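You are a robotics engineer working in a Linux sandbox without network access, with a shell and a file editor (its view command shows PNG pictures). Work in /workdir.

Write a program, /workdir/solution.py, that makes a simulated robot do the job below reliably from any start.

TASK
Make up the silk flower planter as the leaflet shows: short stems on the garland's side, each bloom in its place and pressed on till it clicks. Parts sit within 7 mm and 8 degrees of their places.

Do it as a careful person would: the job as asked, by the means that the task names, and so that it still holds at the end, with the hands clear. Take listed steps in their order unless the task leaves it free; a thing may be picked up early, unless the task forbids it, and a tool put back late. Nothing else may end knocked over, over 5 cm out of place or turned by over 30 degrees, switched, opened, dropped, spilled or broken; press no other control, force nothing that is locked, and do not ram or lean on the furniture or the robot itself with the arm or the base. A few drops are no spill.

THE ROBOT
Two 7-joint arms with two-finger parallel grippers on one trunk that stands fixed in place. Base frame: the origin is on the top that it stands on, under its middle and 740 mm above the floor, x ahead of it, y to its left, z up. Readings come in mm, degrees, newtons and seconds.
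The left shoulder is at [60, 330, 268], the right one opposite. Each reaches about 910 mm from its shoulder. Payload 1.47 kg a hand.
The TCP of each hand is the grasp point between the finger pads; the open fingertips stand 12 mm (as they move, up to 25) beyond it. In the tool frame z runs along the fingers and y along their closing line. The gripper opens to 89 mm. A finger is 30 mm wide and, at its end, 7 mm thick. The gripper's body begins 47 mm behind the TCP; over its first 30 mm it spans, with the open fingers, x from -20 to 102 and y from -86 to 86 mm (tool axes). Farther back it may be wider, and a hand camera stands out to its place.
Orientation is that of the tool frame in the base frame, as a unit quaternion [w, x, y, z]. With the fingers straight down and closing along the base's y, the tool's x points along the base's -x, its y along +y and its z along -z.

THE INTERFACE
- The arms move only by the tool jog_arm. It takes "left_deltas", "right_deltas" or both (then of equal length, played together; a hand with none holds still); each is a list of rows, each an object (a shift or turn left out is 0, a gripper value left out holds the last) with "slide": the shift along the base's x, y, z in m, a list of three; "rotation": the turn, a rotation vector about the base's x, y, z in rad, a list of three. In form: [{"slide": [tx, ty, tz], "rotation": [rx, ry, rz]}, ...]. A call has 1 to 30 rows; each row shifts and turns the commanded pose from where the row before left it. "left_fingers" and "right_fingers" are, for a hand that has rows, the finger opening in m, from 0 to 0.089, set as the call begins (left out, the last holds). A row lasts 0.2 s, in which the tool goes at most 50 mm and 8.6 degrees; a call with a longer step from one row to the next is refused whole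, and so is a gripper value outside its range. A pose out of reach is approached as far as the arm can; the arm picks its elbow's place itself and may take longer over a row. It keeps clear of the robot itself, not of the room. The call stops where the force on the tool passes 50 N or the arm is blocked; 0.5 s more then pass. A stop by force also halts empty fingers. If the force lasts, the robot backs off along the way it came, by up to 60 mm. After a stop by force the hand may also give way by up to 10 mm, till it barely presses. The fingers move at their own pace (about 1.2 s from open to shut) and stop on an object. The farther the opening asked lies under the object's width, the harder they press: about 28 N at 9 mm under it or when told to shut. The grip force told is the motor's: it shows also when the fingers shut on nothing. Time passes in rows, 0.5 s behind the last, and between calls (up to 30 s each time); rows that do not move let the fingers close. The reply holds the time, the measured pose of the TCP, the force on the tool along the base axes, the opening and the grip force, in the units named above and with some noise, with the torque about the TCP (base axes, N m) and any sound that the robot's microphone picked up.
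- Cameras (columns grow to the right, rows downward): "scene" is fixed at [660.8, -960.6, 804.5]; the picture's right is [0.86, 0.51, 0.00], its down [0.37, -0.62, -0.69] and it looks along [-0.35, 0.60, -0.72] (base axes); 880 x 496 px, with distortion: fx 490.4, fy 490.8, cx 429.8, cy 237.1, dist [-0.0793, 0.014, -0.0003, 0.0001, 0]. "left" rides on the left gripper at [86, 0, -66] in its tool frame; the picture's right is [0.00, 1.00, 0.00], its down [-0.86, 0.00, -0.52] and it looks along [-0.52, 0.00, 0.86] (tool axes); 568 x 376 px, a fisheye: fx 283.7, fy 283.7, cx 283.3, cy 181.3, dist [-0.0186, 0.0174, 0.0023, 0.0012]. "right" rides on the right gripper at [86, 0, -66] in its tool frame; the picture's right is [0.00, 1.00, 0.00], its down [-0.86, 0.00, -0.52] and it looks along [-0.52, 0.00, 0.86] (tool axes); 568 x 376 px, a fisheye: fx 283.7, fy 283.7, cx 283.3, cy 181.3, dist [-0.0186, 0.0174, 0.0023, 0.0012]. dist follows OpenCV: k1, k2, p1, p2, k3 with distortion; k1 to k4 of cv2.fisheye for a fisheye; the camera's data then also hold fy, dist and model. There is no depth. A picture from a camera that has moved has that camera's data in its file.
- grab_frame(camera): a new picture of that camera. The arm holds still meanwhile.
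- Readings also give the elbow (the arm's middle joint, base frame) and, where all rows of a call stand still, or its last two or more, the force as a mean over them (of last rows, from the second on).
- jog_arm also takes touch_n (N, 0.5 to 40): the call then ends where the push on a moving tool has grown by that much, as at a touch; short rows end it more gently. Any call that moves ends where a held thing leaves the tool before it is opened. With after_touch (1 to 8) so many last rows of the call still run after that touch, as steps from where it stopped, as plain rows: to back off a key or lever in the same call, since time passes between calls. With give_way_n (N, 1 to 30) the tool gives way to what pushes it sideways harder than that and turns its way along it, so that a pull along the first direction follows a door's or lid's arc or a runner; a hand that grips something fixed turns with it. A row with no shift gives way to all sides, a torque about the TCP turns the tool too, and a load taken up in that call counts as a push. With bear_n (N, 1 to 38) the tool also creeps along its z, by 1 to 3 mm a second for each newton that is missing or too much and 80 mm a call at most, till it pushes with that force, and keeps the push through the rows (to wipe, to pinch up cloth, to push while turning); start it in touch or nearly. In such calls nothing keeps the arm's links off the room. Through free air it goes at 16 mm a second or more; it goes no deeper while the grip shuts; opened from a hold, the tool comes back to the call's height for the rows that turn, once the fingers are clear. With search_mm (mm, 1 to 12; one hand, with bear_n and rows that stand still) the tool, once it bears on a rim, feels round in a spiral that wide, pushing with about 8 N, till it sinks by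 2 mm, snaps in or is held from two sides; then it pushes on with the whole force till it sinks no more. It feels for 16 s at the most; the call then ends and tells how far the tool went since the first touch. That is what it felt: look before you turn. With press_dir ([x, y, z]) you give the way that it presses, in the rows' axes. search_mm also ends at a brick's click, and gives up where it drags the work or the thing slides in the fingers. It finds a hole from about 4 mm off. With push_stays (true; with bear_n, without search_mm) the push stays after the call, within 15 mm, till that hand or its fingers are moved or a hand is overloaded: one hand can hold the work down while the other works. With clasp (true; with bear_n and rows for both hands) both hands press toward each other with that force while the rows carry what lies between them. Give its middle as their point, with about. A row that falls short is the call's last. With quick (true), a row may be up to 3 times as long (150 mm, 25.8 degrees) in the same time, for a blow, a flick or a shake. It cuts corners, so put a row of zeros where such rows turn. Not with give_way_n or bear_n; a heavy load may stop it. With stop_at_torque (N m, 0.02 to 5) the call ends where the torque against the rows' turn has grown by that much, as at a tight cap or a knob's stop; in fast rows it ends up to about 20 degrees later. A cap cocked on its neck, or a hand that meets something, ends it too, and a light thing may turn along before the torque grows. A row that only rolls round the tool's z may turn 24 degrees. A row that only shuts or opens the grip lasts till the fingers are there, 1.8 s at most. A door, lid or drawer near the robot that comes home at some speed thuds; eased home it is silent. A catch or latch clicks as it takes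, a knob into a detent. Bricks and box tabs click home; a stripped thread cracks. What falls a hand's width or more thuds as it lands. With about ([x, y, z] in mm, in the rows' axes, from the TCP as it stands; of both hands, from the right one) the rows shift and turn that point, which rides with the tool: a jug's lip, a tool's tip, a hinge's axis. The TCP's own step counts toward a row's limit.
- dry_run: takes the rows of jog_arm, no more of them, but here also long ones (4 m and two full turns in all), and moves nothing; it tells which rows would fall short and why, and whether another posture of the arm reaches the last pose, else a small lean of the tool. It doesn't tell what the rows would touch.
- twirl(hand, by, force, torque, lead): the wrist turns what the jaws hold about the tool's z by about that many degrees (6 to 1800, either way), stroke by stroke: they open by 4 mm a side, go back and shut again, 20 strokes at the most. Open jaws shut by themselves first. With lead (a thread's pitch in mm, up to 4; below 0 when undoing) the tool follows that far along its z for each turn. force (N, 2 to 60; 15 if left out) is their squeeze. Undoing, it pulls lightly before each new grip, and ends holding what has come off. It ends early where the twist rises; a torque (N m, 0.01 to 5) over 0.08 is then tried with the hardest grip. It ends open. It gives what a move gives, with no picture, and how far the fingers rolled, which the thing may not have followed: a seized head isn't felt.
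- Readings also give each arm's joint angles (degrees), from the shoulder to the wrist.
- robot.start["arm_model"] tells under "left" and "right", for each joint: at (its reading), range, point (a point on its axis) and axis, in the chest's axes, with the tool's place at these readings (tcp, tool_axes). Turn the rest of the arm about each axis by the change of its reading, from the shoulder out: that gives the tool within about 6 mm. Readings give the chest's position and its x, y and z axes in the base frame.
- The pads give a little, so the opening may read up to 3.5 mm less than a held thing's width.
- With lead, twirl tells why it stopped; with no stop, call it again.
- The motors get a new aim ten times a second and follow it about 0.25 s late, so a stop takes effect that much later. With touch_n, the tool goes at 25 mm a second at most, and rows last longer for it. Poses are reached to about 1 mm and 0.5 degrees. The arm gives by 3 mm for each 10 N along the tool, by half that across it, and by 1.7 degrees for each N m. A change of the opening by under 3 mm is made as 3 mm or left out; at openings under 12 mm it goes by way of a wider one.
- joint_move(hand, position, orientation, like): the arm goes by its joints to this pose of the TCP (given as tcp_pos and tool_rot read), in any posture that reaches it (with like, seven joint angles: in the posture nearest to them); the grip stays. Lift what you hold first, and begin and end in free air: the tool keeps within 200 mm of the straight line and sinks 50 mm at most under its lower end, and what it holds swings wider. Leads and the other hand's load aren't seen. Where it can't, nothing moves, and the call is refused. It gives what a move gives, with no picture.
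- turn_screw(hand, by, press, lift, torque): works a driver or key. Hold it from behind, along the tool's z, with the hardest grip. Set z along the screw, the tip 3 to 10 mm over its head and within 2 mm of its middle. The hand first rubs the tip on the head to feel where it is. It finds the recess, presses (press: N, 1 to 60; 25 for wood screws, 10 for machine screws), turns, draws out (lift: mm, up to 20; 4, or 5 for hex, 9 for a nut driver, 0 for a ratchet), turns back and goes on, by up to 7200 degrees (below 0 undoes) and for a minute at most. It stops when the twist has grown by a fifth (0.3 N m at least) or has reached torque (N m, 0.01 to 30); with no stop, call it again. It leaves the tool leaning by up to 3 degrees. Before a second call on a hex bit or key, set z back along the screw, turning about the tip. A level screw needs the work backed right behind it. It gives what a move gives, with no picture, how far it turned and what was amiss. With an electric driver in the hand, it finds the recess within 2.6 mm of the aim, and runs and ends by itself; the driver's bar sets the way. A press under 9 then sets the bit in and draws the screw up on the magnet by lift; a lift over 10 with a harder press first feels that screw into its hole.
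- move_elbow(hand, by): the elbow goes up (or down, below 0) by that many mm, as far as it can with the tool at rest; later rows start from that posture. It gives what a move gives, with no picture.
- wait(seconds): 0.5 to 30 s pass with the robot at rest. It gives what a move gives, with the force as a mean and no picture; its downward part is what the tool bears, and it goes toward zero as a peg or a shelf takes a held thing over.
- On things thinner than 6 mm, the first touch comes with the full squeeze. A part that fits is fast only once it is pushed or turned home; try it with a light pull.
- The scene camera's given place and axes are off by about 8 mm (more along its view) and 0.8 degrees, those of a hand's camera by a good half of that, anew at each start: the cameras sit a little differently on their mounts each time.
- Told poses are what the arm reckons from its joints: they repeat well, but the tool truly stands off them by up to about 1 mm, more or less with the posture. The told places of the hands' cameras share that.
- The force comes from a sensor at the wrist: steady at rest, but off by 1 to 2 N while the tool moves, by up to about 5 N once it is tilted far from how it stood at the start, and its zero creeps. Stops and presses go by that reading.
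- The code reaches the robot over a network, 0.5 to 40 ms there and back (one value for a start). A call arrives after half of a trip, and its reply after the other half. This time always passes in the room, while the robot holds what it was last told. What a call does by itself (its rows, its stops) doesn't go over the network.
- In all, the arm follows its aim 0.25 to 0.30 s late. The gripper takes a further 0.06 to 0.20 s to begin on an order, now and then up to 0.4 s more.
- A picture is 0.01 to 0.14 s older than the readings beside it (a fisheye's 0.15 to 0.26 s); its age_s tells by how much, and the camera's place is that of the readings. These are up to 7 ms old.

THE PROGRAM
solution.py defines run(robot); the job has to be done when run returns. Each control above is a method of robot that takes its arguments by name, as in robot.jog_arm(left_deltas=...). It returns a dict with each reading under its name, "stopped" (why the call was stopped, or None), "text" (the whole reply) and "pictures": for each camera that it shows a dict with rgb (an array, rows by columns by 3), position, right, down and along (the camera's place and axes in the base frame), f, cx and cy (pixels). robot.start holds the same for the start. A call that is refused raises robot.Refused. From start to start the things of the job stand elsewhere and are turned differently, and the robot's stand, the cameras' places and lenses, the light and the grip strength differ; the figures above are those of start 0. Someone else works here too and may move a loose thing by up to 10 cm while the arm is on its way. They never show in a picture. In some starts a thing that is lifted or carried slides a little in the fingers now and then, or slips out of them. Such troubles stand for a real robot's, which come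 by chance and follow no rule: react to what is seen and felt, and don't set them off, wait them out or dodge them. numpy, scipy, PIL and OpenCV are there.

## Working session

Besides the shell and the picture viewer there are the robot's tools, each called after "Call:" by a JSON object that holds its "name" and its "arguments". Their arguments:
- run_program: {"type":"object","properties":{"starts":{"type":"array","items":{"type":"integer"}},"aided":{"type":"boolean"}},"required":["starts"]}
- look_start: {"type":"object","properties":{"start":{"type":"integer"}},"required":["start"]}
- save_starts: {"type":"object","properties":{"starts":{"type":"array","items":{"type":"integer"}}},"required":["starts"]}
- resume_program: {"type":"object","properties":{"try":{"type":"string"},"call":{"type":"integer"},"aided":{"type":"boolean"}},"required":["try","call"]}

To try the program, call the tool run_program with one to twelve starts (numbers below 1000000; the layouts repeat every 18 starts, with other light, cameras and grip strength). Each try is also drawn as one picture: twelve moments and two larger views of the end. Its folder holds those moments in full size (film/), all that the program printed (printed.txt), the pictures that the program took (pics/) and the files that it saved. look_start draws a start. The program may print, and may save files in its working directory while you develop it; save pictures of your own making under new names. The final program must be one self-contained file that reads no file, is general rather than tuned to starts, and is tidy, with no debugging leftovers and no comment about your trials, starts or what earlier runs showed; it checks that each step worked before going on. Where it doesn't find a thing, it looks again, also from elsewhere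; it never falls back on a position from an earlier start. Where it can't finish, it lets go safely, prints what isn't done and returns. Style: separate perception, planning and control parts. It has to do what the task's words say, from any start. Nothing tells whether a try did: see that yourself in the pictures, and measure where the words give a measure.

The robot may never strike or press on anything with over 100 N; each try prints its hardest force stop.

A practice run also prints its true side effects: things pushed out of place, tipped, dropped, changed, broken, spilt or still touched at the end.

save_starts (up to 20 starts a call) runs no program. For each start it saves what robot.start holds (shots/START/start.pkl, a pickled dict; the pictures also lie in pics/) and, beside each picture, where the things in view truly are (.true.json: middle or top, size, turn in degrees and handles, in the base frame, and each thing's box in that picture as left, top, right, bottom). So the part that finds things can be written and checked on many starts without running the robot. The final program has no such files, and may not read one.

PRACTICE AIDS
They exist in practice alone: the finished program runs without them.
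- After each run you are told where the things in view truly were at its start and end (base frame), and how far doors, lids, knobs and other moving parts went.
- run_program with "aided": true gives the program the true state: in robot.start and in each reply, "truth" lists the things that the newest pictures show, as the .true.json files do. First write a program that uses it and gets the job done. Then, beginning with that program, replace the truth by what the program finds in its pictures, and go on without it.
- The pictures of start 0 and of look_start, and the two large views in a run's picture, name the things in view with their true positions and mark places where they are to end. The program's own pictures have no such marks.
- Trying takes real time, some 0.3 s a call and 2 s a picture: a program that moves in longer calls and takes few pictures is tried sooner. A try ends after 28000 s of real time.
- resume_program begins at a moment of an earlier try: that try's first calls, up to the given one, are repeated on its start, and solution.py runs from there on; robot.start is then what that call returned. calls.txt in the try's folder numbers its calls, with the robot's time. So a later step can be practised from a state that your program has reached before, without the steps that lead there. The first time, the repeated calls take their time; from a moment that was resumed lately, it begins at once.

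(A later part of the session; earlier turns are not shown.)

View /workdir/runs/038_start99/film.png

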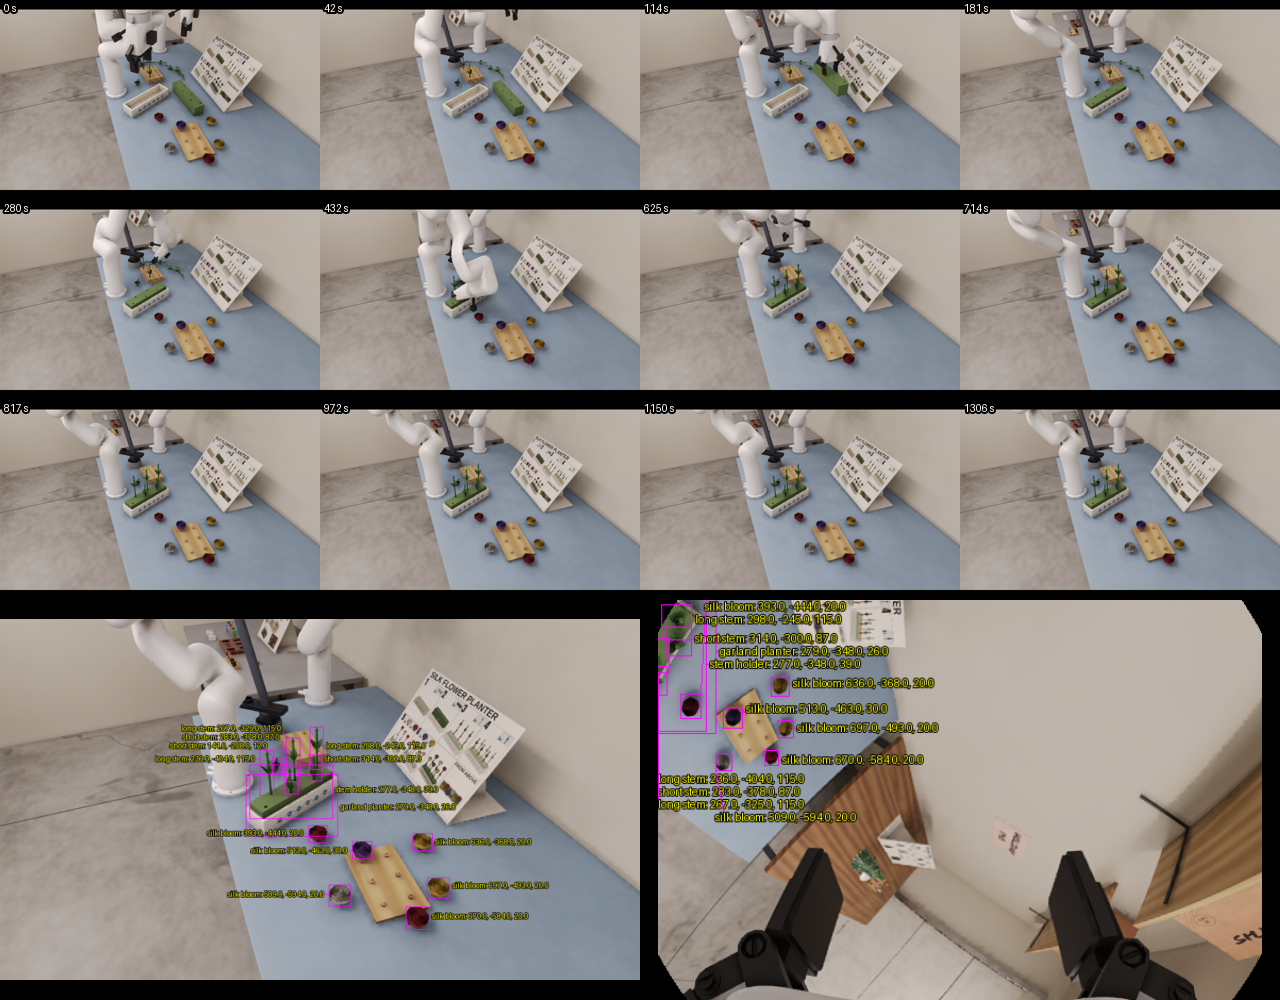

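View /workdir/runs/038_start106/film.png

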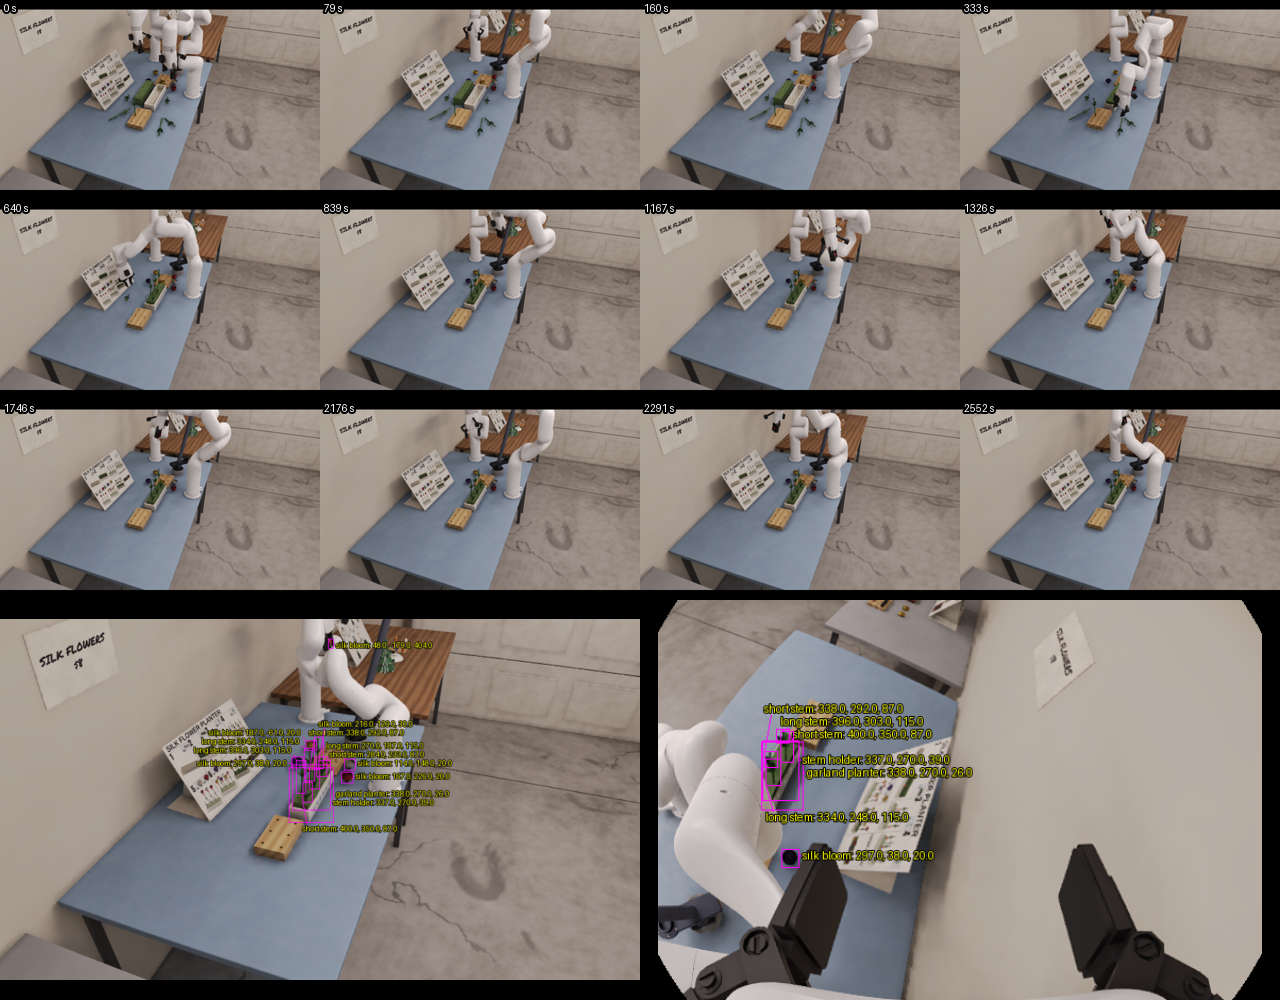

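```bash
cd /workdir; ls runs/038_start99 | head; wc -l runs/038_start99/calls.txt; tail -230 runs/038_start99/calls.txt | cut -c1-200 | head -150
```

```text
calls.txt
film
film.png
pics
printed.txt
solution.py
700 runs/038_start99/calls.txt
471 837.7 s joint_move
472 838.7 s wait
473 838.7 s grab_frame
474 841.8 s joint_move
475 844.0 s joint_move
476 845.0 s wait
477 845.0 s grab_frame
478 847.8 s joint_move
479 848.8 s wait
480 848.8 s grab_frame
481 851.5 s joint_move
482 852.8 s joint_move
483 854.0 s joint_move
484 855.0 s wait
485 855.0 s grab_frame
486 857.5 s joint_move
487 859.8 s joint_move
488 860.8 s wait
489 860.9 s grab_frame
490 872.1 s joint_move
491 873.8 s joint_move
492 874.5 s jog_arm
493 875.5 s wait
494 875.5 s grab_frame
495 893.0 s wait
496 893.0 s grab_frame
497 893.8 s jog_arm
498 894.8 s wait
499 894.9 s grab_frame
500 896.8 s joint_move
501 897.8 s wait
502 897.8 s grab_frame
503 899.5 s joint_move
504 900.5 s wait
505 900.5 s grab_frame
506 902.1 s joint_move
507 903.1 s wait
508 903.1 s grab_frame
509 905.6 s joint_move
510 906.6 s wait
511 906.6 s grab_frame
512 908.7 s joint_move
513 910.7 s joint_move
514 911.8 s wait
515 911.8 s grab_frame
516 914.2 s joint_move
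517 915.8 s joint_move
518 916.8 s wait
519 916.8 s grab_frame
520 920.0 s joint_move
521 922.2 s joint_move
522 923.2 s wait
523 923.2 s grab_frame
524 925.8 s joint_move
525 928.3 s joint_move
526 929.3 s wait
527 929.3 s grab_frame
528 931.8 s joint_move
529 934.1 s joint_move
530 935.1 s wait
531 935.1 s grab_frame
532 948.3 s joint_move
533 949.8 s joint_move
534 950.5 s jog_arm
535 951.5 s wait
536 951.5 s grab_frame
537 972.0 s wait
538 972.0 s grab_frame
539 972.9 s jog_arm
540 973.9 s wait
541 973.9 s grab_frame
542 976.4 s joint_move
543 977.4 s wait
544 977.4 s grab_frame
545 978.8 s joint_move
546 979.8 s wait
547 979.8 s grab_frame
548 981.9 s joint_move
549 982.9 s wait
550 982.9 s grab_frame
551 984.7 s joint_move
552 985.7 s wait
553 985.7 s grab_frame
554 988.3 s joint_move
555 989.3 s wait
556 989.3 s grab_frame
557 991.5 s joint_move
558 994.3 s joint_move
559 995.4 s wait
560 995.4 s grab_frame
561 997.8 s joint_move
562 1000.1 s joint_move
563 1002.4 s joint_move
564 1003.4 s wait
565 1003.4 s grab_frame
566 1005.4 s joint_move
567 1007.1 s joint_move
568 1008.1 s wait
569 1008.1 s grab_frame
570 1010.6 s joint_move
571 1013.0 s joint_move
572 1014.0 s wait
573 1014.0 s grab_frame
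574 1027.0 s joint_move
575 1029.4 s joint_move
576 1030.2 s jog_arm
577 1031.2 s wait
578 1031.2 s grab_frame
579 1047.4 s wait
580 1047.4 s grab_frame
581 1049.1 s jog_arm
582 1050.1 s wait
583 1050.1 s grab_frame
584 1052.0 s joint_move
585 1053.3 s joint_move
586 1055.5 s joint_move
587 1056.5 s wait
588 1056.5 s grab_frame
589 1058.5 s joint_move
590 1059.5 s wait
591 1059.5 s grab_frame
592 1061.9 s joint_move
593 1064.2 s joint_move
594 1065.2 s wait
595 1065.3 s grab_frame
596 1069.2 s joint_move
597 1070.2 s wait
598 1070.2 s grab_frame
599 1072.4 s joint_move
600 1073.8 s joint_move
601 1074.8 s wait
602 1074.8 s grab_frame
603 1077.5 s joint_move
604 1078.5 s wait
605 1078.5 s grab_frame
606 1081.3 s joint_move
607 1083.1 s joint_move
608 1084.1 s wait
609 1084.1 s grab_frame
610 1086.6 s joint_move
611 1090.0 s joint_move
612 1091.0 s wait
613 1091.0 s grab_frame
614 1093.0 s joint_move
615 1095.4 s joint_move
616 1096.5 s wait
617 1096.5 s grab_frame
618 1118.0 s joint_move
619 1146.8 s wait
620 1146.9 s grab_frame
```

```bash
cd /workdir; cat tmp/spy.py; echo -----; cat tmp/dev.py; echo -----; cat tmp/mkres.py; echo ----; cat tmp/ed.py; cat tmp/seg.sh; ls runs/038_start99/pics | head -5; ls runs/038_start99/pics | wc -l; wc -l src/*
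```

```text
# ---------------------------------------------------------------- dev only
import time, traceback, pickle
np.set_printoptions(suppress=True, precision=1, linewidth=200)
LOG = []; MOVES = []; FEELS = []
def say(*a):
    _print(f"[{SPY.n:3d} {SPY.t:4.0f}s c{time.process_time():3.0f}]", *a, file=OUT)
import io, builtins
OUT = io.StringIO(); _print = builtins.print; SAID = []
def print(*a): SAID.append(' '.join(map(str, a)))
def tpart(t):
    ax = heading(t['yaw']) * np.sin(np.radians(t['tilt'])) + UP * np.cos(np.radians(t['tilt']))
    kind = t['name'].split()[0]; p = Part(kind, np.zeros(3), ax); c = np.array(t['centre'], float)
    if p.is_stem and t['tilt'] > 45: c = c + 3 * UP
    p.foot = c - ax * p.length / 2
    return p
def vs(thing):
    T = SPY.truth
    if not T: return ''
    if isinstance(thing, Crate):
        ts = [t for t in T if thing.kind in t['name'] and ('leaflet' in t['name']) == (thing.kind == 'leaflet')]
        if not ts: return 'no truth'
        t = ts[0]
        return f"err {thing.middle - t['centre']} yaw {(bearing(thing.pose.R[:, 0]) - t['yaw'] + 90) % 180 - 90:.2f} tilt {angle_between(thing.pose.R[:, 2], UP):.1f}/{t.get('tilt')}"
    ts = [t for t in T if t['name'].endswith('stem' if thing.is_stem else 'bloom')]
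    if not ts: return 'no truth'
    c = thing.at(thing.length / 2)
    q = min((tpart(t) for t in ts), key=lambda q: norm(q.at(q.length / 2) - c))
    return f"err mid {c - q.at(q.length / 2)} foot {thing.foot - q.foot} tip {thing.tip - q.tip} lean {thing.lean:.1f}/{q.lean:.0f}"
class Spy:
    def __init__(s, r):
        s.r = r; s.start = r.start; s.Refused = r.Refused; s.truth = r.start.get('truth'); s.n = 0; s.d = r.start; s.t = 0; s.verbose = False; s.pics = 0
    def note(s, k, ok):
        load = s.job.rig.loads[k['hand']]
        MOVES.append(dict(n=s.n, hand=k['hand'], ok=ok, like=k['like'], q={h: s.d[h + '_joint angles'] for h in HANDS}, load=load and dump(load), width=s.d[k['hand'] + '_grip_width']))
    def __getattr__(s, n):
        def f(**k):
            try: d = getattr(s.r, n)(**k)
            except s.Refused as e:
                say('REFUSED', n, str(e)[:60], np.round(k.get('like', 0)), np.array(s.d[k['hand'] + '_joint angles'])); s.note(k, False); raise
            if n == 'joint_move': s.note(k, True)
            s.d = {**s.d, **d}; s.n += 1; s.t = d.get('time_s', s.t)
            if n == 'grab_frame':
                s.truth = d.get('truth'); s.last = d['pictures'][k['camera']]; s.pics += 1
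            if n == 'joint_move':
                dv = np.abs(np.array(d[k['hand'] + '_joint angles']) - k['like']).max()
                if dv > 25: say('dev', round(dv), np.round(k['like']), d[k['hand'] + '_joint angles'])
            heard = [l for l in d.get('text', '').splitlines() if 'heard' in l]
            if n == 'jog_arm' and (s.verbose or d.get('stopped') or heard):
                h = 'left' if 'left_deltas' in k else 'right'
                say('   jog', len(k[h + '_deltas']), np.array(d[h + '_tcp_pos']), 'F', np.array(d[h + '_force']), 'w', d[h + '_grip_width'], d[h + '_grip_force'], (d.get('stopped') or '')[:70], heard or '')
            elif d.get('stopped') or heard: say('  ', n, d.get('stopped'), heard)
            return d
        return f
def wrap(cls, name, after=None, before=None):
    orig = getattr(cls, name)
    def f(self, *a, **k):
        if before: before(self, *a, **k)
        r = orig(self, *a, **k)
        if after: after(self, r, *a, **k)
        return r
    setattr(cls, name, f)
def _photo(rig, v, cam):
    pic = dict(SPY.last); pic['rgb'] = cv2.imencode('.jpg', np.asarray(pic['rgb']), [1, 97])[1]
    v.number = len(LOG)
    LOG.append(dict(cam=cam, tag=[f.name for f in traceback.extract_stack() if f.name not in ('f', '_photo', 'look_at', 'inspect', 'look_round')][-1], n=SPY.n, pic=pic, truth=SPY.truth, corr=rig.cameras[cam].correction.copy(),
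                    load=rig.loads.get(cam) and dump(rig.loads[cam]), state={k: x for k, x in rig.state.items() if k not in ('pictures', 'truth')}))
def dump(t):
    return (t.kind, t.pose.p, t.pose.R, t.seated) if isinstance(t, Crate) else (t.kind, t.foot, t.axis)
wrap(Rig, 'photo', _photo)
EVENTS = []
def event(what, scene, **k):
    EVENTS.append(dict(what=what, n=SPY.n, pics=len(LOG), crates=[dump(c) for c in scene.crates.values()], loose=[dump(p) for p in scene.loose],
                       mounted={key: dump(p) for key, p in scene.mounted.items()}, **k))
def _stock(sc, r, views):
    event('stock', sc, views=[v.number for v in views])
    say('stock', len(views), 'views; unseen', sc.unseen(), '|', ' '.join(f"{t.kind}{t.middle.round().astype(int).tolist()}".replace(' ', '') for t in sc.things()))
wrap(Scene, 'take_stock', _stock)
for _n in ('calibrate', 'compare'): wrap(Job, _n, lambda j, r, *a, _n=_n: say(_n, j.hand, j.rig.cameras[j.hand].correction.round(2).tolist(), j.hand in j.calibrated))
wrap(Job, 'find_garland', lambda j, r: say('garland', j.scene.garland_known, round(bearing(j.scene.holder.pose.R[:, 0]))))
def plan_text(p):
    return f"{p.hand} {p.thing.kind} {p.thing.middle} -> {p.place.middle} mount {p.mounting} cost {p.hold.cost:.0f}+{p.pick.cost:.0f}+{p.put.cost:.0f} open {p.hold.opening}"
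wrap(Planner, 'next_move', lambda s, p, *a: say('PLAN', p and plan_text(p)), lambda s, kind, place: event('plan', s.scene, kind=kind, place=dump(place)))
wrap(Scene, 'restudy', lambda s, r, t, v: say('restudy', r.kind, 'moved', r.middle - t.middle, vs(r)), lambda s, t, v: event('restudy', s, thing=dump(t), views=[x.number for x in v]))
wrap(Scene, 'restudy_holder', lambda s, r, v: say('holder', vs(s.holder)))
wrap(Scene, 'restudy_stem', lambda s, r, h, v: say('stem', h, vs(s.standing(h, stem_for(h)))), lambda s, h, v: event('restudy_stem', s, hole=h, views=[x.number for x in v]))
wrap(Job, 'check_stem', lambda j, r, h: say('stem stands', h, vs(j.scene.standing(h, stem_for(h))) if (h, stem_for(h)) in j.scene.mounted else 'NOT: LOOSE'), lambda j, h: event('check_stem', j.scene, hole=h))
wrap(Job, 'pick', lambda j, p, *a: say('picked', p and plan_text(p), 'w', j.rig.opening(j.hand)))
def _pre(j, v): j._was = j.rig.loads[j.hand]
def _post(j, r, v):
    now = j.rig.loads[j.hand]
    d = f"dfoot {now.foot - j._was.foot} dang {angle_between(now.axis, j._was.axis):.1f}" if isinstance(now, Part) else f"d {now.pose.p - j._was.pose.p} {now.pose.gap(j._was.pose)[1]:.1f}"
    say('load', d, '|', vs(now.placed(v.tool)))
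wrap(Job, 'check_load', _post, _pre)
def _feel(rig, r, hand, goal, touch, creep=0):
    P = rig.pose(hand); FEELS.append((SPY.n, bool(rig.state['stopped']), P.p - goal.p, np.degrees(Rotation.from_matrix(P.R @ goal.R.T).as_rotvec())))
wrap(Rig, 'feel', _feel)
def _on(j, *a, **k): SPY.verbose = True
def _off(j, *a, **k): SPY.verbose = False
wrap(Job, 'probe', None, _on); wrap(Job, 'enter_planter', None, _on); wrap(Job, 'let_go', None, _off); wrap(Job, 'recover', None, _off); wrap(Job, 'grip', _off, _on)
_init = Trouble.__init__
def _trouble(self, *a):
    _init(self, *a); say('TROUBLE', a[0], [f.name for f in traceback.extract_stack()[-6:-1] if f.name != 'f'])
Trouble.__init__ = _trouble
Job.MOST_TROUBLES = 7
import sys
_print2 = print
def print(*a):
    e = sys.exc_info()[1]
    if isinstance(e, (ValueError, LookupError)): traceback.print_exc(file=OUT); SAID.append('PYERROR')
    _print2(*a)
def run(robot):
    global SPY
    SPY = Spy(robot); job = SPY.job = Job(SPY)
    try: job.run()
    except Exception as e:
        traceback.print_exc(file=OUT); SAID.append('CRASH ' + repr(e))
    say('end; pictures', SPY.pics)
    open('log.txt', 'w').write(OUT.getvalue()); _print(' | '.join(SAID)[-420:])
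    t = job.scene.table
    pickle.dump(dict(log=LOG, events=EVENTS, moves=MOVES, feels=FEELS, model=SPY.start['arm_model'], table=(t.frame.p, t.frame.R, t.low, t.high), truth=[]), open('data.pkl', 'wb'))
-----
import sys,pickle,glob,time,os
SRC=sorted(glob.glob('/workdir/src/*.py'))
for f in SRC: exec(compile(open(f).read(),f,'exec'))
np.set_printoptions(suppress=True,precision=2,linewidth=200)
class Fake:
    def __init__(s,model,state): s.start=dict(state,arm_model=model)
    def wait(s,seconds): return s.state
    def grab_frame(s,camera): return {'pictures':{camera:s.pic}}
def load(path):
    D=pickle.load(open(path if path.endswith('.pkl') else path+'/data.pkl','rb')); fk=Fake(D['model'],D['log'][0]['state']); rig=Rig(fk); V=[]
    for l in D['log']:
        fk.state=l['state']; fk.pic=dict(l['pic']); fk.pic['rgb']=cv2.imdecode(l['pic']['rgb'],1)
        v=rig.photo(l['cam']); v.tag=l['tag']; v.cam=l['cam']; v.tool=rig.pose(l['cam']) if l['cam'] in HANDS else None; V.append(v)
    return rig,V,D['truth']
def mont(ims,nc,sc=1,path='/workdir/tmp/a.png'):
    ims=[cv2.resize(np.clip(i,0,255).astype(np.uint8),None,fx=sc,fy=sc,interpolation=cv2.INTER_AREA if sc<1 else cv2.INTER_CUBIC) for i in ims]
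    ims=[i if i.ndim==3 else np.dstack([i]*3) for i in ims]
    h=max(i.shape[0] for i in ims); w=max(i.shape[1] for i in ims)
    ims=[cv2.copyMakeBorder(i,0,h-i.shape[0],0,w-i.shape[1],0) for i in ims]
    while len(ims)%nc: ims.append(ims[0]*0)
    cv2.imwrite(path,np.vstack([np.hstack(ims[k:k+nc]) for k in range(0,len(ims),nc)])[:,:,::-1])
def tpart(t):
    ax=heading(t['yaw'])*np.sin(np.radians(t['tilt']))+UP*np.cos(np.radians(t['tilt']))
    kind=t['name'].split()[0]; p=Part(kind,np.zeros(3),ax); c=np.array(t['centre'],float)
    if p.is_stem and t['tilt']>45: c=c+3*UP
    p.foot=c-ax*p.length/2; return p
PAL=np.zeros((256,3)); 
for b,c in ((TABLE,(110,150,200)),(WHITE,(255,255,255)),(WOOD,(220,160,90)),(OLIVE,(130,160,40)),(GREEN,(0,130,30)),(RED,(230,0,0)),(YELLOW,(255,240,0)),(PURPLE,(150,0,220))): PAL[b]=c
RUNS=['014_start0','015_start7','015_start5','015_start9','015_start12','015_start13','015_start14']
def calibrated(r):
    rig,V,T=load('/workdir/runs/'+r); table=find_table(V[0]); S=[v for v in V if v.tag=='survey']
    for v in S: v.renew()
    h=find_crate('holder',S,table,least=0.5); C=[v for v in V if v.tag in('survey','calib')]
    for reach in (18,5):
        for cam in [rig.cameras[k] for k in HANDS if k!=V[1].cam]+[V[1].camera]: h,n=fit_holes(h,[v for v in C if v.camera is cam],[cam],reach)
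        for v in V: v.renew()
    return rig,V,T,table,h

def report(found,T,name):
    left=[t for t in T if t['name'].endswith(name)]; seen=[]
    for t in left:
        if all(norm(np.array(t['centre'])-u['centre'])>3 for u in seen): seen.append(t)
    for p in found:
        c=p.at(p.length/2); t=min(seen,key=lambda t:norm(c-tpart(t).at(tpart(t).length/2))) if seen else None
        if t is None or norm(c-t['centre'])>25: print('    EXTRA',p.kind,c,getattr(p,'dbg','')); continue
        q=tpart(t); seen.remove(t); e=c-q.at(q.length/2); a=angle_between(p.axis,q.axis)
        if p.is_stem and t['tilt'] in ((86,69,91,93) if q.kind=='long' else (83,)): a=abs(p.lean-t['tilt'])
        bad=(p.is_stem and (p.kind!=q.kind or a>4)) or norm(e)>7.5
        print('    BAD' if bad else '    ok ',p.kind,q.kind,'tilt',t['tilt'],e.round(1),round(a,1),getattr(p,'dbg',''))
    for t in seen: print('    MISSED',t['name'],t['centre'],t['tilt'])
def overlay(v,things,sc=2,box=None,gain=None):
    im=v.rgb*(gain or min(2.2,235/np.percentile(v.rgb,98)))
    im=cv2.resize(np.clip(im,0,255).astype(np.uint8),None,fx=sc,fy=sc,interpolation=cv2.INTER_CUBIC)
    for t in things:
        P,N,k=silhouette(v.pose.p,[s.corners() for s,_,_ in t.pieces()],4 if isinstance(t,Crate) else 1.5)
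        for x,y in (v.pixels(P)+0.5)*sc-0.5:
            if 0<=x<im.shape[1]-1 and 0<=y<im.shape[0]-1: im[int(y+.5),int(x+.5)]=(255,0,255)
    if box is not None:
        c=((v.pixels(box[0])+.5)*sc).astype(int); h=box[1]; im=cv2.copyMakeBorder(im,2*h,2*h,2*h,2*h,0); c=np.clip(c,-h,[im.shape[1]-3*h,im.shape[0]-3*h])
        im=im[c[1]+h:c[1]+3*h,c[0]+h:c[0]+3*h]
    return im

def undump(d):
    return Crate(d[0],Pose(d[1],d[2]),bool(d[3] if len(d)>3 else d[0]=='holder' and abs(d[1][2]-8)<4)) if d[0] in SIZES or d[0]=='leaflet' else Part(*d)
class Run:
    def __init__(s,name):
        s.D=D=pickle.load(open(glob.glob('/workdir/runs/'+name+'/data.pkl')[0],'rb')); s.L=D['log']; s.E=D['events']
        s.fk=Fake(D['model'],s.L[0]['state']); s.rig=Rig(s.fk); t=D['table']; s.table=Table(Pose(t[0],t[1]),t[2],t[3]); s.cache={}
        for k,l in enumerate(s.L):
            if len(s.rig.cameras[l['cam']].table_tints)<7: s.view(k)
        s.cache={}
    def at(s,n): return max(k for k,l in enumerate(s.L) if l['n']<=n)
    def corr(s,k,cam):
        return next((l['corr'] for l in s.L[k:] if l['cam']==cam),None)
    def view(s,k,corr=None):
        l=s.L[k]; s.fk.state=l['state']; s.fk.pic=dict(l['pic']); s.fk.pic['rgb']=cv2.imdecode(l['pic']['rgb'],1)
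        s.rig.loads=dict.fromkeys(HANDS)
        if l['load']: s.rig.loads[l['cam']]=undump(l['load'])
        s.rig.cameras[l['cam']].correction=l['corr'] if corr is None else corr
        v=s.rig.photo(l['cam']); v.number=k; v.tag=l['tag']; v.cam=l['cam']; v.load=s.rig.loads.get(l['cam']); v.truth=l['truth']; return v
    def views(s,ks,last=None):
        last=max(ks)+1 if last is None else last
        def c(k):
            x=s.corr(last,s.L[k]['cam']); return [l['corr'] for l in s.L if l['cam']==s.L[k]['cam']][-1] if x is None else x
        return [s.view(k,c(k)) for k in ks]
    def event(s,what,n): return [e for e in s.E if e['what']==what and e['n']<=n][-1]
    def scene(s,e):
        feet=[Turned(level(a.shoulder),UP,[(0,75),(300,75)]) for a in s.rig.arms.values()]
        sc=Scene(s.table,CAMERA_POLE+feet); sc.crates={c[0]:undump(c) for c in e['crates']}; sc.loose=[undump(p) for p in e['loose']]
        sc.mounted={k:undump(p) for k,p in e['mounted'].items()}; return sc
def zoom(v,things,at,h=150,sc=2,gain=None): return overlay(v,things,sc,(at,h),gain)
-----
# usage: mkres.py RUN call  -> writes tmp/res.py which seeds the job's knowledge from the last 'plan' event before the call
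exec(open('/workdir/tmp/dev.py').read())
nm,n=sys.argv[1],int(sys.argv[2]); R=Run(nm); e=R.event('plan',n)
L=lambda d:(d[0],np.asarray(d[1]).tolist(),np.asarray(d[2]).tolist(),bool(getattr(undump(d),'seated',False)))
cor={h:[l['corr'] for l in R.L if l['cam']==h and l['n']<=n][-1].tolist() for h in HANDS if any(l['cam']==h and l['n']<=n for l in R.L)}
t=R.D['table']
open('/workdir/tmp/res.py','w').write(f'''
MODEL={R.D['model']!r}
_job_init=Job.__init__
def _seeded(self, robot):
    robot.start = dict(robot.start, arm_model=MODEL); robot.start.setdefault('chest position', {list(R.L[0]['state']['chest position'])!r})
    _job_init(self, robot); rig=self.rig
    und=lambda d: Crate(d[0],Pose(d[1],d[2]),d[3]) if d[0] in SIZES or d[0]=='leaflet' else Part(d[0],np.array(d[1]),np.array(d[2]))
    feet=[Turned(level(a.shoulder),UP,[(0,75),(300,75)]) for a in rig.arms.values()]
    sc=self.scene=Scene(Table(Pose({t[0].tolist()},{t[1].tolist()}),np.array({t[2].tolist()}),np.array({t[3].tolist()})),CAMERA_POLE+feet)
    sc.crates={{c[0]:und(c) for c in {[L(c) for c in e['crates']]!r}}}; sc.loose=[und(c) for c in {[L(c) for c in e['loose']]!r}]
    sc.mounted={{k:und(p) for k,p in { {k:L(p) for k,p in e['mounted'].items()}!r}.items()}}; sc.garland_known=sc.seated
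    for h,c in {cor!r}.items():
        rig.cameras[h].correction=np.array(c)
        if any(c): self.calibrated.add(h); self.refined.add(h)
Job.__init__=_seeded
Job.MOST_MOVES={int(sys.argv[3]) if len(sys.argv)>3 else 60}
''')
----
class Ed:
    def __init__(s,name):
        import glob; s.p=glob.glob('/workdir/src/'+name+'*.py')[0] if '/' not in name else '/workdir/'+name; s.s=open(s.p).read()
    def rep(s,a,b):
        assert s.s.count(a)==1,(s.s.count(a),a); s.s=s.s.replace(a,b); s.save(); return s
    def between(s,a,b,new):
        assert s.s.count(a)==1,(s.s.count(a),a); i=s.s.index(a); j=s.s.index(b,i+1) if b else len(s.s); s.s=s.s[:i]+new+s.s[j:]; s.save(); return s
    def save(s): open(s.p,'w').write(s.s)
#!/bin/bash
awk -F'[][ ]+' -v a=$2 -v b=$3 '$2>=a && $2<=b' runs/$1/log.txt | grep -v " stock \|jog 1 .*\] w [0-9.]* [0-9.]*  $" | sed 's/ s c *[0-9]*\]/]/; s/: the force on the tool.*//; s/^\[ *\([0-9]*\) [^]]*\]/\1/' | cut -c1-${4:-170}
000_left.json
000_left.png
000_right.json
000_right.png
000_scene.json
352
   130 src/a_head.py
   286 src/b_kit.py
   192 src/c_view.py
   302 src/d_fit.py
   249 src/e_find.py
   206 src/f_scene.py
    71 src/k_kin.py
    48 src/l_body.py
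   106 src/m_world.py
   126 src/n_route.py
    96 src/o_look.py
   454 src/p_grasp.py
   154 src/r_rig.py
   526 src/s_job.py
  2946 total
```

```bash
cd /workdir; cat src/l_body.py src/m_world.py src/n_route.py
```

```text
def mirrored(spheres, signs):
    return np.vstack([spheres, spheres * [*signs, 1]])


# The right arm's foot and first six links, from the shoulder, with all joints at 0. The left is its mirror image.
LINK_SPHERES = [
    beads((0, 0, -250, 52), (0, 0, -130, 50)),
    beads((0, 0, -90, 50), (0, 0, 0, 52)),
    beads((0, 82, 0, 54), (0, 78, 85, 48), (0, 0, 110, 50), (0, 0, 170, 47)),
    beads((0, 0, 205, 47), (52, 0, 293, 52)),
    beads((52, -82, 293, 52), (-20, -75, 355, 46), (-25, 0, 385, 46), (-25, 0, 440, 44)),
    beads((-25, 0, 470, 43), (-25, -50, 530, 38), (-25, -58, 635, 42)),
    beads((-25, 12, 635, 44), (-101, 0, 630, 44), (-101, 0, 700, 41)),
]
BACK_OF_HAND = np.vstack([
    beads((0, 0, -175, 40), (0, 0, -150, 39)),
    mirrored(beads((0, 16, -125, 37), (2, 22, -95, 31), (4, 28, -70, 26)), (1, -1, 1)),
    beads((4, -40, -59, 13), (4, 40, -59, 13), spacing=1.6),
    mirrored(beads((-10, -40, -56, 11), (-10, 40, -56, 11), spacing=1.3) - [4, 0, 0, 0], (-1, 1, 1)) + [4, 0, 0, 0],
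    mirrored(beads((-45, 7, -110, 17), (-45, 7, -92, 17), spacing=1.2), (1, -1, 1)),
    beads((42, 0, -118, 9), (76, 0, -94, 9), spacing=1.6),
    [(91, 0, -81, 20), (0, -44, -166, 12), (0, 44, -166, 12)],
])
FINGER_HALF_WIDTH = 15.5


def fingertip(opening):
    """How far the fingertips stand beyond the TCP."""
    return np.sqrt(55.0 ** 2 - (opening / 2 - 9) ** 2) - 30


def hand_spheres(opening):
    """The gripper at this opening as spheres in the tool frame."""
    y, tip = opening / 2, fingertip(opening)
    pad = [(x, y + 3.3, tip - z, 3.5) for x in np.linspace(-12.3, 12.3, 5) for z in np.linspace(3.3, 36, 6)]
    crank = np.interp(opening, (0, 44, 89), (44, 62, 78)), np.interp(opening, (0, 8, 44, 89), (-43, -45, -51, -70))
    finger = np.vstack([
        pad,
        [(x, y + thick, tip - 0.3, 0.3)
         for x in (0.3 - FINGER_HALF_WIDTH, FINGER_HALF_WIDTH - 0.3) for thick in (0.3, 6.2)],
        beads((0, y + 6, tip - 15, 8), (0, y + 6, tip - 36, 8), spacing=1.3),
        mirrored(beads((7, y + 11, tip - 45, 8), (7, 20, -75, 8), spacing=2.0)[:3], (-1, 1, 1)),
        beads((0, y + 19, tip - 53, 8), (0, *crank, 8), (0, 46, crank[1] - 14, 8), spacing=9),
        [(0, (y + 19 + crank[0]) / 2, (tip - 53 + crank[1]) / 2, 8)],
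    ])
    return np.vstack([BACK_OF_HAND, mirrored(finger, (1, -1, 1))])


class Unexplored:
    """All that might stand on the table before it has been looked at. Nothing tall stands at the arms' feet."""

    def __init__(self, table, feet):
        self.column = Box(table.frame, (*table.low - 40, -2000), (*table.high + 40, 2000))
        self.feet = level(feet)
        self.bounds = np.array([-2000, -2000, 0]), np.array([2000, 2000, 275])

    def distance(self, points):
        top = np.interp(cdist(level(points), self.feet).min(1), (170, 260), (150, 275))
        return np.maximum(points[:, 2] - top, self.column.distance(points))


TABLE_TOP = Box(Pose(), (-2000, -2000, -300), (2000, 2000, 0))
CAMERA_POLE = [Turned((-12, 0, 0), UP, [(0, 52), (105, 52), (150, 30), (640, 30), (650, 100), (950, 100)]),
               Box(Pose(), (-115, -28, 85), (48, 28, 115))]
POLE_SPHERES = np.vstack([beads((-12, 0, 10, 62), (-12, 0, 100, 58)), beads((-12, 0, 140, 36), (-12, 0, 650, 36)),
                          beads((-100, 0, 100, 32), (25, 0, 100, 32))])
# No arm reaches round the back of the pole.
DIVIDE = Box(Pose(), (-1000, -1, 0), (-12, 1, 1300))
# Where the controller lets no gripper go: round the arms' feet and the foot of the camera's pole.
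KEEP_OUT = [Balls(np.vstack([beads((77, y, 53, 73), (77, y, 74, 73)),
                             beads((55, y, 56, 73), (55, y, 200, 73), spacing=0.4)]))
            for y in (-330, 330)] + [Balls(np.array([(-12, 0, 35, 68)]))]
GRIPPER_RIM = np.flatnonzero(np.abs(hand_spheres(0)[:, 3] - 4) > 3)


def carried(spheres, R, t):
    """Centres of these spheres for each of many turns and shifts."""
    return spheres[:, :3] @ R.transpose(0, 2, 1) + t[:, None]


class Arm(Kinematics):
    """An arm's joints together with its shape. It doesn't lean far back, nor straighten its elbow or wrist."""
    LEAST = (-180, -72, -180, 33, -180, 6, -180)

    def __init__(self, hand, model, chest):
        super().__init__(model, chest)
        side = 1 if hand == "right" else -1
        self.hand, self.low = hand, np.maximum(self.low, self.LEAST)
        self.shape = [spheres * [1, side, 1, 1] + [*self.shoulder, 0] for spheres in LINK_SPHERES]
        self.link_of = np.concatenate([[k] * len(spheres) for k, spheres in enumerate(self.shape)])
        self.link_radii = np.concatenate([spheres[:, 3] for spheres in self.shape])
        self.flange = np.array([[*(level(self.shoulder) + 45 * heading(yaw)), 28] for yaw in range(0, 360, 30)])

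    def link_centres(self, R, t):
        return np.concatenate([carried(spheres, R[:, k], t[:, k]) for k, spheres in enumerate(self.shape)], 1)

    def solids(self, q, tool_spheres, berth=0.0):
        """The arm at rest as an obstacle, from its foot out; beyond the shoulder it is thicker by the berth."""
        centres = self.link_centres(*self.links(q))[0]
        links = np.column_stack([centres, self.link_radii + berth * np.minimum(self.link_of / 2, 1)])
        tool = placed_spheres(tool_spheres, self.pose(q)) + [0, 0, 0, berth]
        return [Balls(links[self.link_of < 2]), Balls(links[(self.link_of >= 2) & (self.link_of < 5)]),
                Balls(links[self.link_of >= 5]), Balls(tool)]


class Space:
    """Where one arm may go, with its gripper and load as given, among the solids of the room and of the other arm."""
    LINK_GAP, ROBOT_GAP, SELF_GAP, JOINT_GAP = 22.0, 22.0, 6.0, 7.0

    def __init__(self, arm, tool_spheres, room, other_arm):
        self.arm, self.tool_spheres, self.room, self.other_arm = arm, tool_spheres, room, other_arm
        self.robot = [*CAMERA_POLE, DIVIDE, *other_arm]

    def among(self, room):
        return Space(self.arm, self.tool_spheres, room, self.other_arm)

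    def opened(self, opening):
        return Space(self.arm, hand_spheres(opening), self.room, self.other_arm)

    def tool_gap(self, p, R):
        """The gap between the room and the gripper with its load, for many poses."""
        return clearance(self.room, carried(self.tool_spheres, R, p), self.tool_spheres[:, 3]).min(1)

    def arm_slack(self, q):
        """What is left of the safety gaps that concern the links and the robot itself."""
        arm = self.arm
        R, t = arm.links(q)
        p, tool_R = arm.tool_poses(R, t)
        links, radii = arm.link_centres(R, t), arm.link_radii
        moving = arm.link_of >= 2
        coarse = self.tool_spheres[(self.tool_spheres[:, 3] > 7.5) | (np.arange(len(self.tool_spheres)) % 4 == 0)]
        tool, rim = carried(coarse, tool_R, p), self.tool_spheres[GRIPPER_RIM]
        slack = [clearance(self.room, links[:, moving], radii[moving]).min(1) - self.LINK_GAP,
                 clearance(self.robot, links[:, moving], radii[moving]).min(1) - self.ROBOT_GAP,
                 clearance(self.robot, tool, coarse[:, 3]).min(1) - self.ROBOT_GAP + 10,
                 clearance(KEEP_OUT, carried(rim, tool_R, p), rim[:, 3]).min(1) - 4,
                 3 * (arm.room(q) - self.JOINT_GAP)]
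        for near, far, far_radii, gap in (
                (arm.link_of <= 3, tool, coarse[:, 3], self.ROBOT_GAP),
                (arm.link_of == 4, tool, coarse[:, 3], self.SELF_GAP),
                (arm.link_of == 5, tool[:, coarse[:, 2] > -140], coarse[coarse[:, 2] > -140, 3], self.SELF_GAP),
                (arm.link_of <= 2, links[:, arm.link_of >= 5], radii[arm.link_of >= 5], self.SELF_GAP + 8),
                (arm.link_of <= 1, links[:, arm.link_of == 4], radii[arm.link_of == 4], self.SELF_GAP + 8)):
            a = links[:, near]
            square = (a * a).sum(-1)[:, :, None] + (far * far).sum(-1)[:, None] - 2 * a @ far.transpose(0, 2, 1)
            slack.append((np.sqrt(np.maximum(square, 0)) - radii[near, None] - far_radii).min((1, 2)) - gap)
        return np.min(slack, 0)

    def slack(self, q, gap):
        """Above 0 where the postures are free, with this gap round the gripper."""
        q = np.atleast_2d(q)
        return np.minimum(self.arm_slack(q), self.tool_gap(*self.arm.tool_poses(*self.arm.links(q))) - gap)


JOINT_WEIGHT = np.array([1.0, 1.0, 0.8, 0.8, 0.55, 0.55, 0.3])
TRAVEL_GAP = 22.0


def effort(a, b):
    return norm((a - b) * JOINT_WEIGHT)


def strain(q):
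    """How far postures are from an easy one: elbow up, joints well inside their ranges and out of line."""
    q = np.atleast_2d(q)
    return (0.5 * np.abs(q[:, 2]) + 0.25 * np.abs(q[:, 4]) + np.maximum(np.abs(q[:, 1]) - 65, 0)
            + 1.5 * np.maximum(np.abs(q[:, [0, 2, 4, 6]]) - 145, 0).sum(1)
            + 2.0 * np.maximum(55 - q[:, 3], 0) + 1.5 * np.maximum(np.abs(q[:, 5] - 90) - 60, 0))


def seed_postures(arm, p, count):
    """Rough postures from which to solve for each of the places p; count for each."""
    p = np.repeat(p, count, 0)
    way = np.degrees(np.arctan2(*(p - arm.shoulder)[:, [1, 0]].T)) * arm.axes[0][2]
    seeds = RANDOM.normal([0, 0, 0, 110, 0, 70, 0], [30, 25, 35, 20, 60, 45, 100], (len(p), 7))
    seeds[:, 0] += way
    return np.clip(seeds, arm.low + 10, arm.high - 10)


def postures(space, poses, count=10, near=None):
    """Free postures for the poses, as (index of the pose, joints, slack)."""
    p, R = np.array([pose.p for pose in poses]), np.array([pose.R for pose in poses])
    seeds = seed_postures(space.arm, p, count)
    if near is not None:
        seeds[::count] = near
    index = np.repeat(np.arange(len(poses)), count)
    q, solved = space.arm.solve(p[index], R[index], seeds, steps=24, centring=0.25)
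    index, q = index[solved], q[solved]
    slack = space.arm_slack(q) if len(q) else np.zeros(0)
    return index[slack > 0], q[slack > 0], slack[slack > 0]


def follow(space, q, poses):
    """The postures that straight moves through the poses lead to from q, or None where they are not free."""
    here, path = space.arm.pose(q), [q]
    for pose in poses:
        distance, angle = here.gap(pose)
        for share in np.linspace(0, 1, int(max(distance / 30, angle / 10)) + 2)[1:]:
            step = here.toward(pose, share)
            q, solved = space.arm.solve(step.p, step.R, path[-1][None], steps=8)
            if not solved[0] or np.abs(q[0] - path[-1]).max() > 28:
                return None
            path.append(q[0])
        here = pose
    path = np.array(path)
    return path if space.arm_slack(path).min() > min(-4, space.arm_slack(path[:1])[0] - 2) else None


def route(space, start, goal):
    """Postures to pass, each in a straight line of the joints, from start to goal; None if none is found."""
    ends = np.array([start, goal])
    lack = np.maximum(1.0 - space.slack(ends, TRAVEL_GAP), 0)
    if lack[1] > TRAVEL_GAP + 6:
        return None

    def free(a, b):
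        """The share of the way from a to b that is free. Near the ends, the gaps may be as small as there."""
        q = np.linspace(a, b, int(effort(a, b) / 1.2) + 2)
        pardon = np.max([lack[k] * np.clip(1.15 - effort(q, ends[k]) / 25, 0, 1) for k in (0, 1)], 0)
        for first in range(0, len(q), 24):
            hits = np.flatnonzero(space.slack(q[first:first + 24], TRAVEL_GAP) + pardon[first:first + 24] < 0)
            if len(hits):
                return max(first + hits[0] - 2, 0) / (len(q) - 1)
        return 1.0

    if free(start, goal) == 1:
        return [goal]
    trees = [[(start, None)], [(goal, None)]]
    for tree in trees:
        pose = space.arm.pose(tree[0][0])
        for rise in (60, 130, 220):
            q, solved = space.arm.solve(pose.p + rise * UP, pose.R, tree[-1][0][None])
            if solved[0] and free(tree[-1][0], q[0]) == 1:
                tree.append((q[0], tree[-1]))

    def grow(tree, target):
        parent = min(tree, key=lambda node: effort(node[0], target))
        share = free(parent[0], target)
        if share == 1 or share * effort(parent[0], target) > 4:
            tree.append((parent[0] + share * (target - parent[0]), parent))
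            return tree[-1], share == 1
        return None, False

    def trail(node):
        return [] if node is None else trail(node[1]) + [node[0]]

    for attempt in range(400):
        side = attempt % 2
        if attempt < 2:
            node = trees[side][-1]
        else:
            blend = start + RANDOM.random() * (goal - start)
            spread = min(20 + attempt / 3, 70) / JOINT_WEIGHT ** 0.7
            node, _ = grow(trees[side], np.clip(RANDOM.normal(blend, spread), space.arm.low, space.arm.high))
        if node is None:
            continue
        other, joined = grow(trees[1 - side], node[0])
        if joined:
            a, b = (node, other) if side == 0 else (other, node)
            return shortened(trail(a) + trail(b)[::-1][1:], free)[1:]
    return None


def shortened(path, free):
    for _ in range(2):
        kept = [path[0]]
        at = 0
        while at < len(path) - 1:
            at = next((k for k in range(len(path) - 1, at + 1, -1) if free(path[at], path[k]) == 1), at + 1)
            kept.append(path[at])
        for k in range(1, len(kept) - 1):
            for share in (0.6, 0.3):
                nearer = kept[k] + share * ((kept[k - 1] + kept[k + 1]) / 2 - kept[k])
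                if free(kept[k - 1], nearer) == 1 and free(nearer, kept[k + 1]) == 1:
                    kept[k] = nearer
                    break
        path = kept
    return path
```

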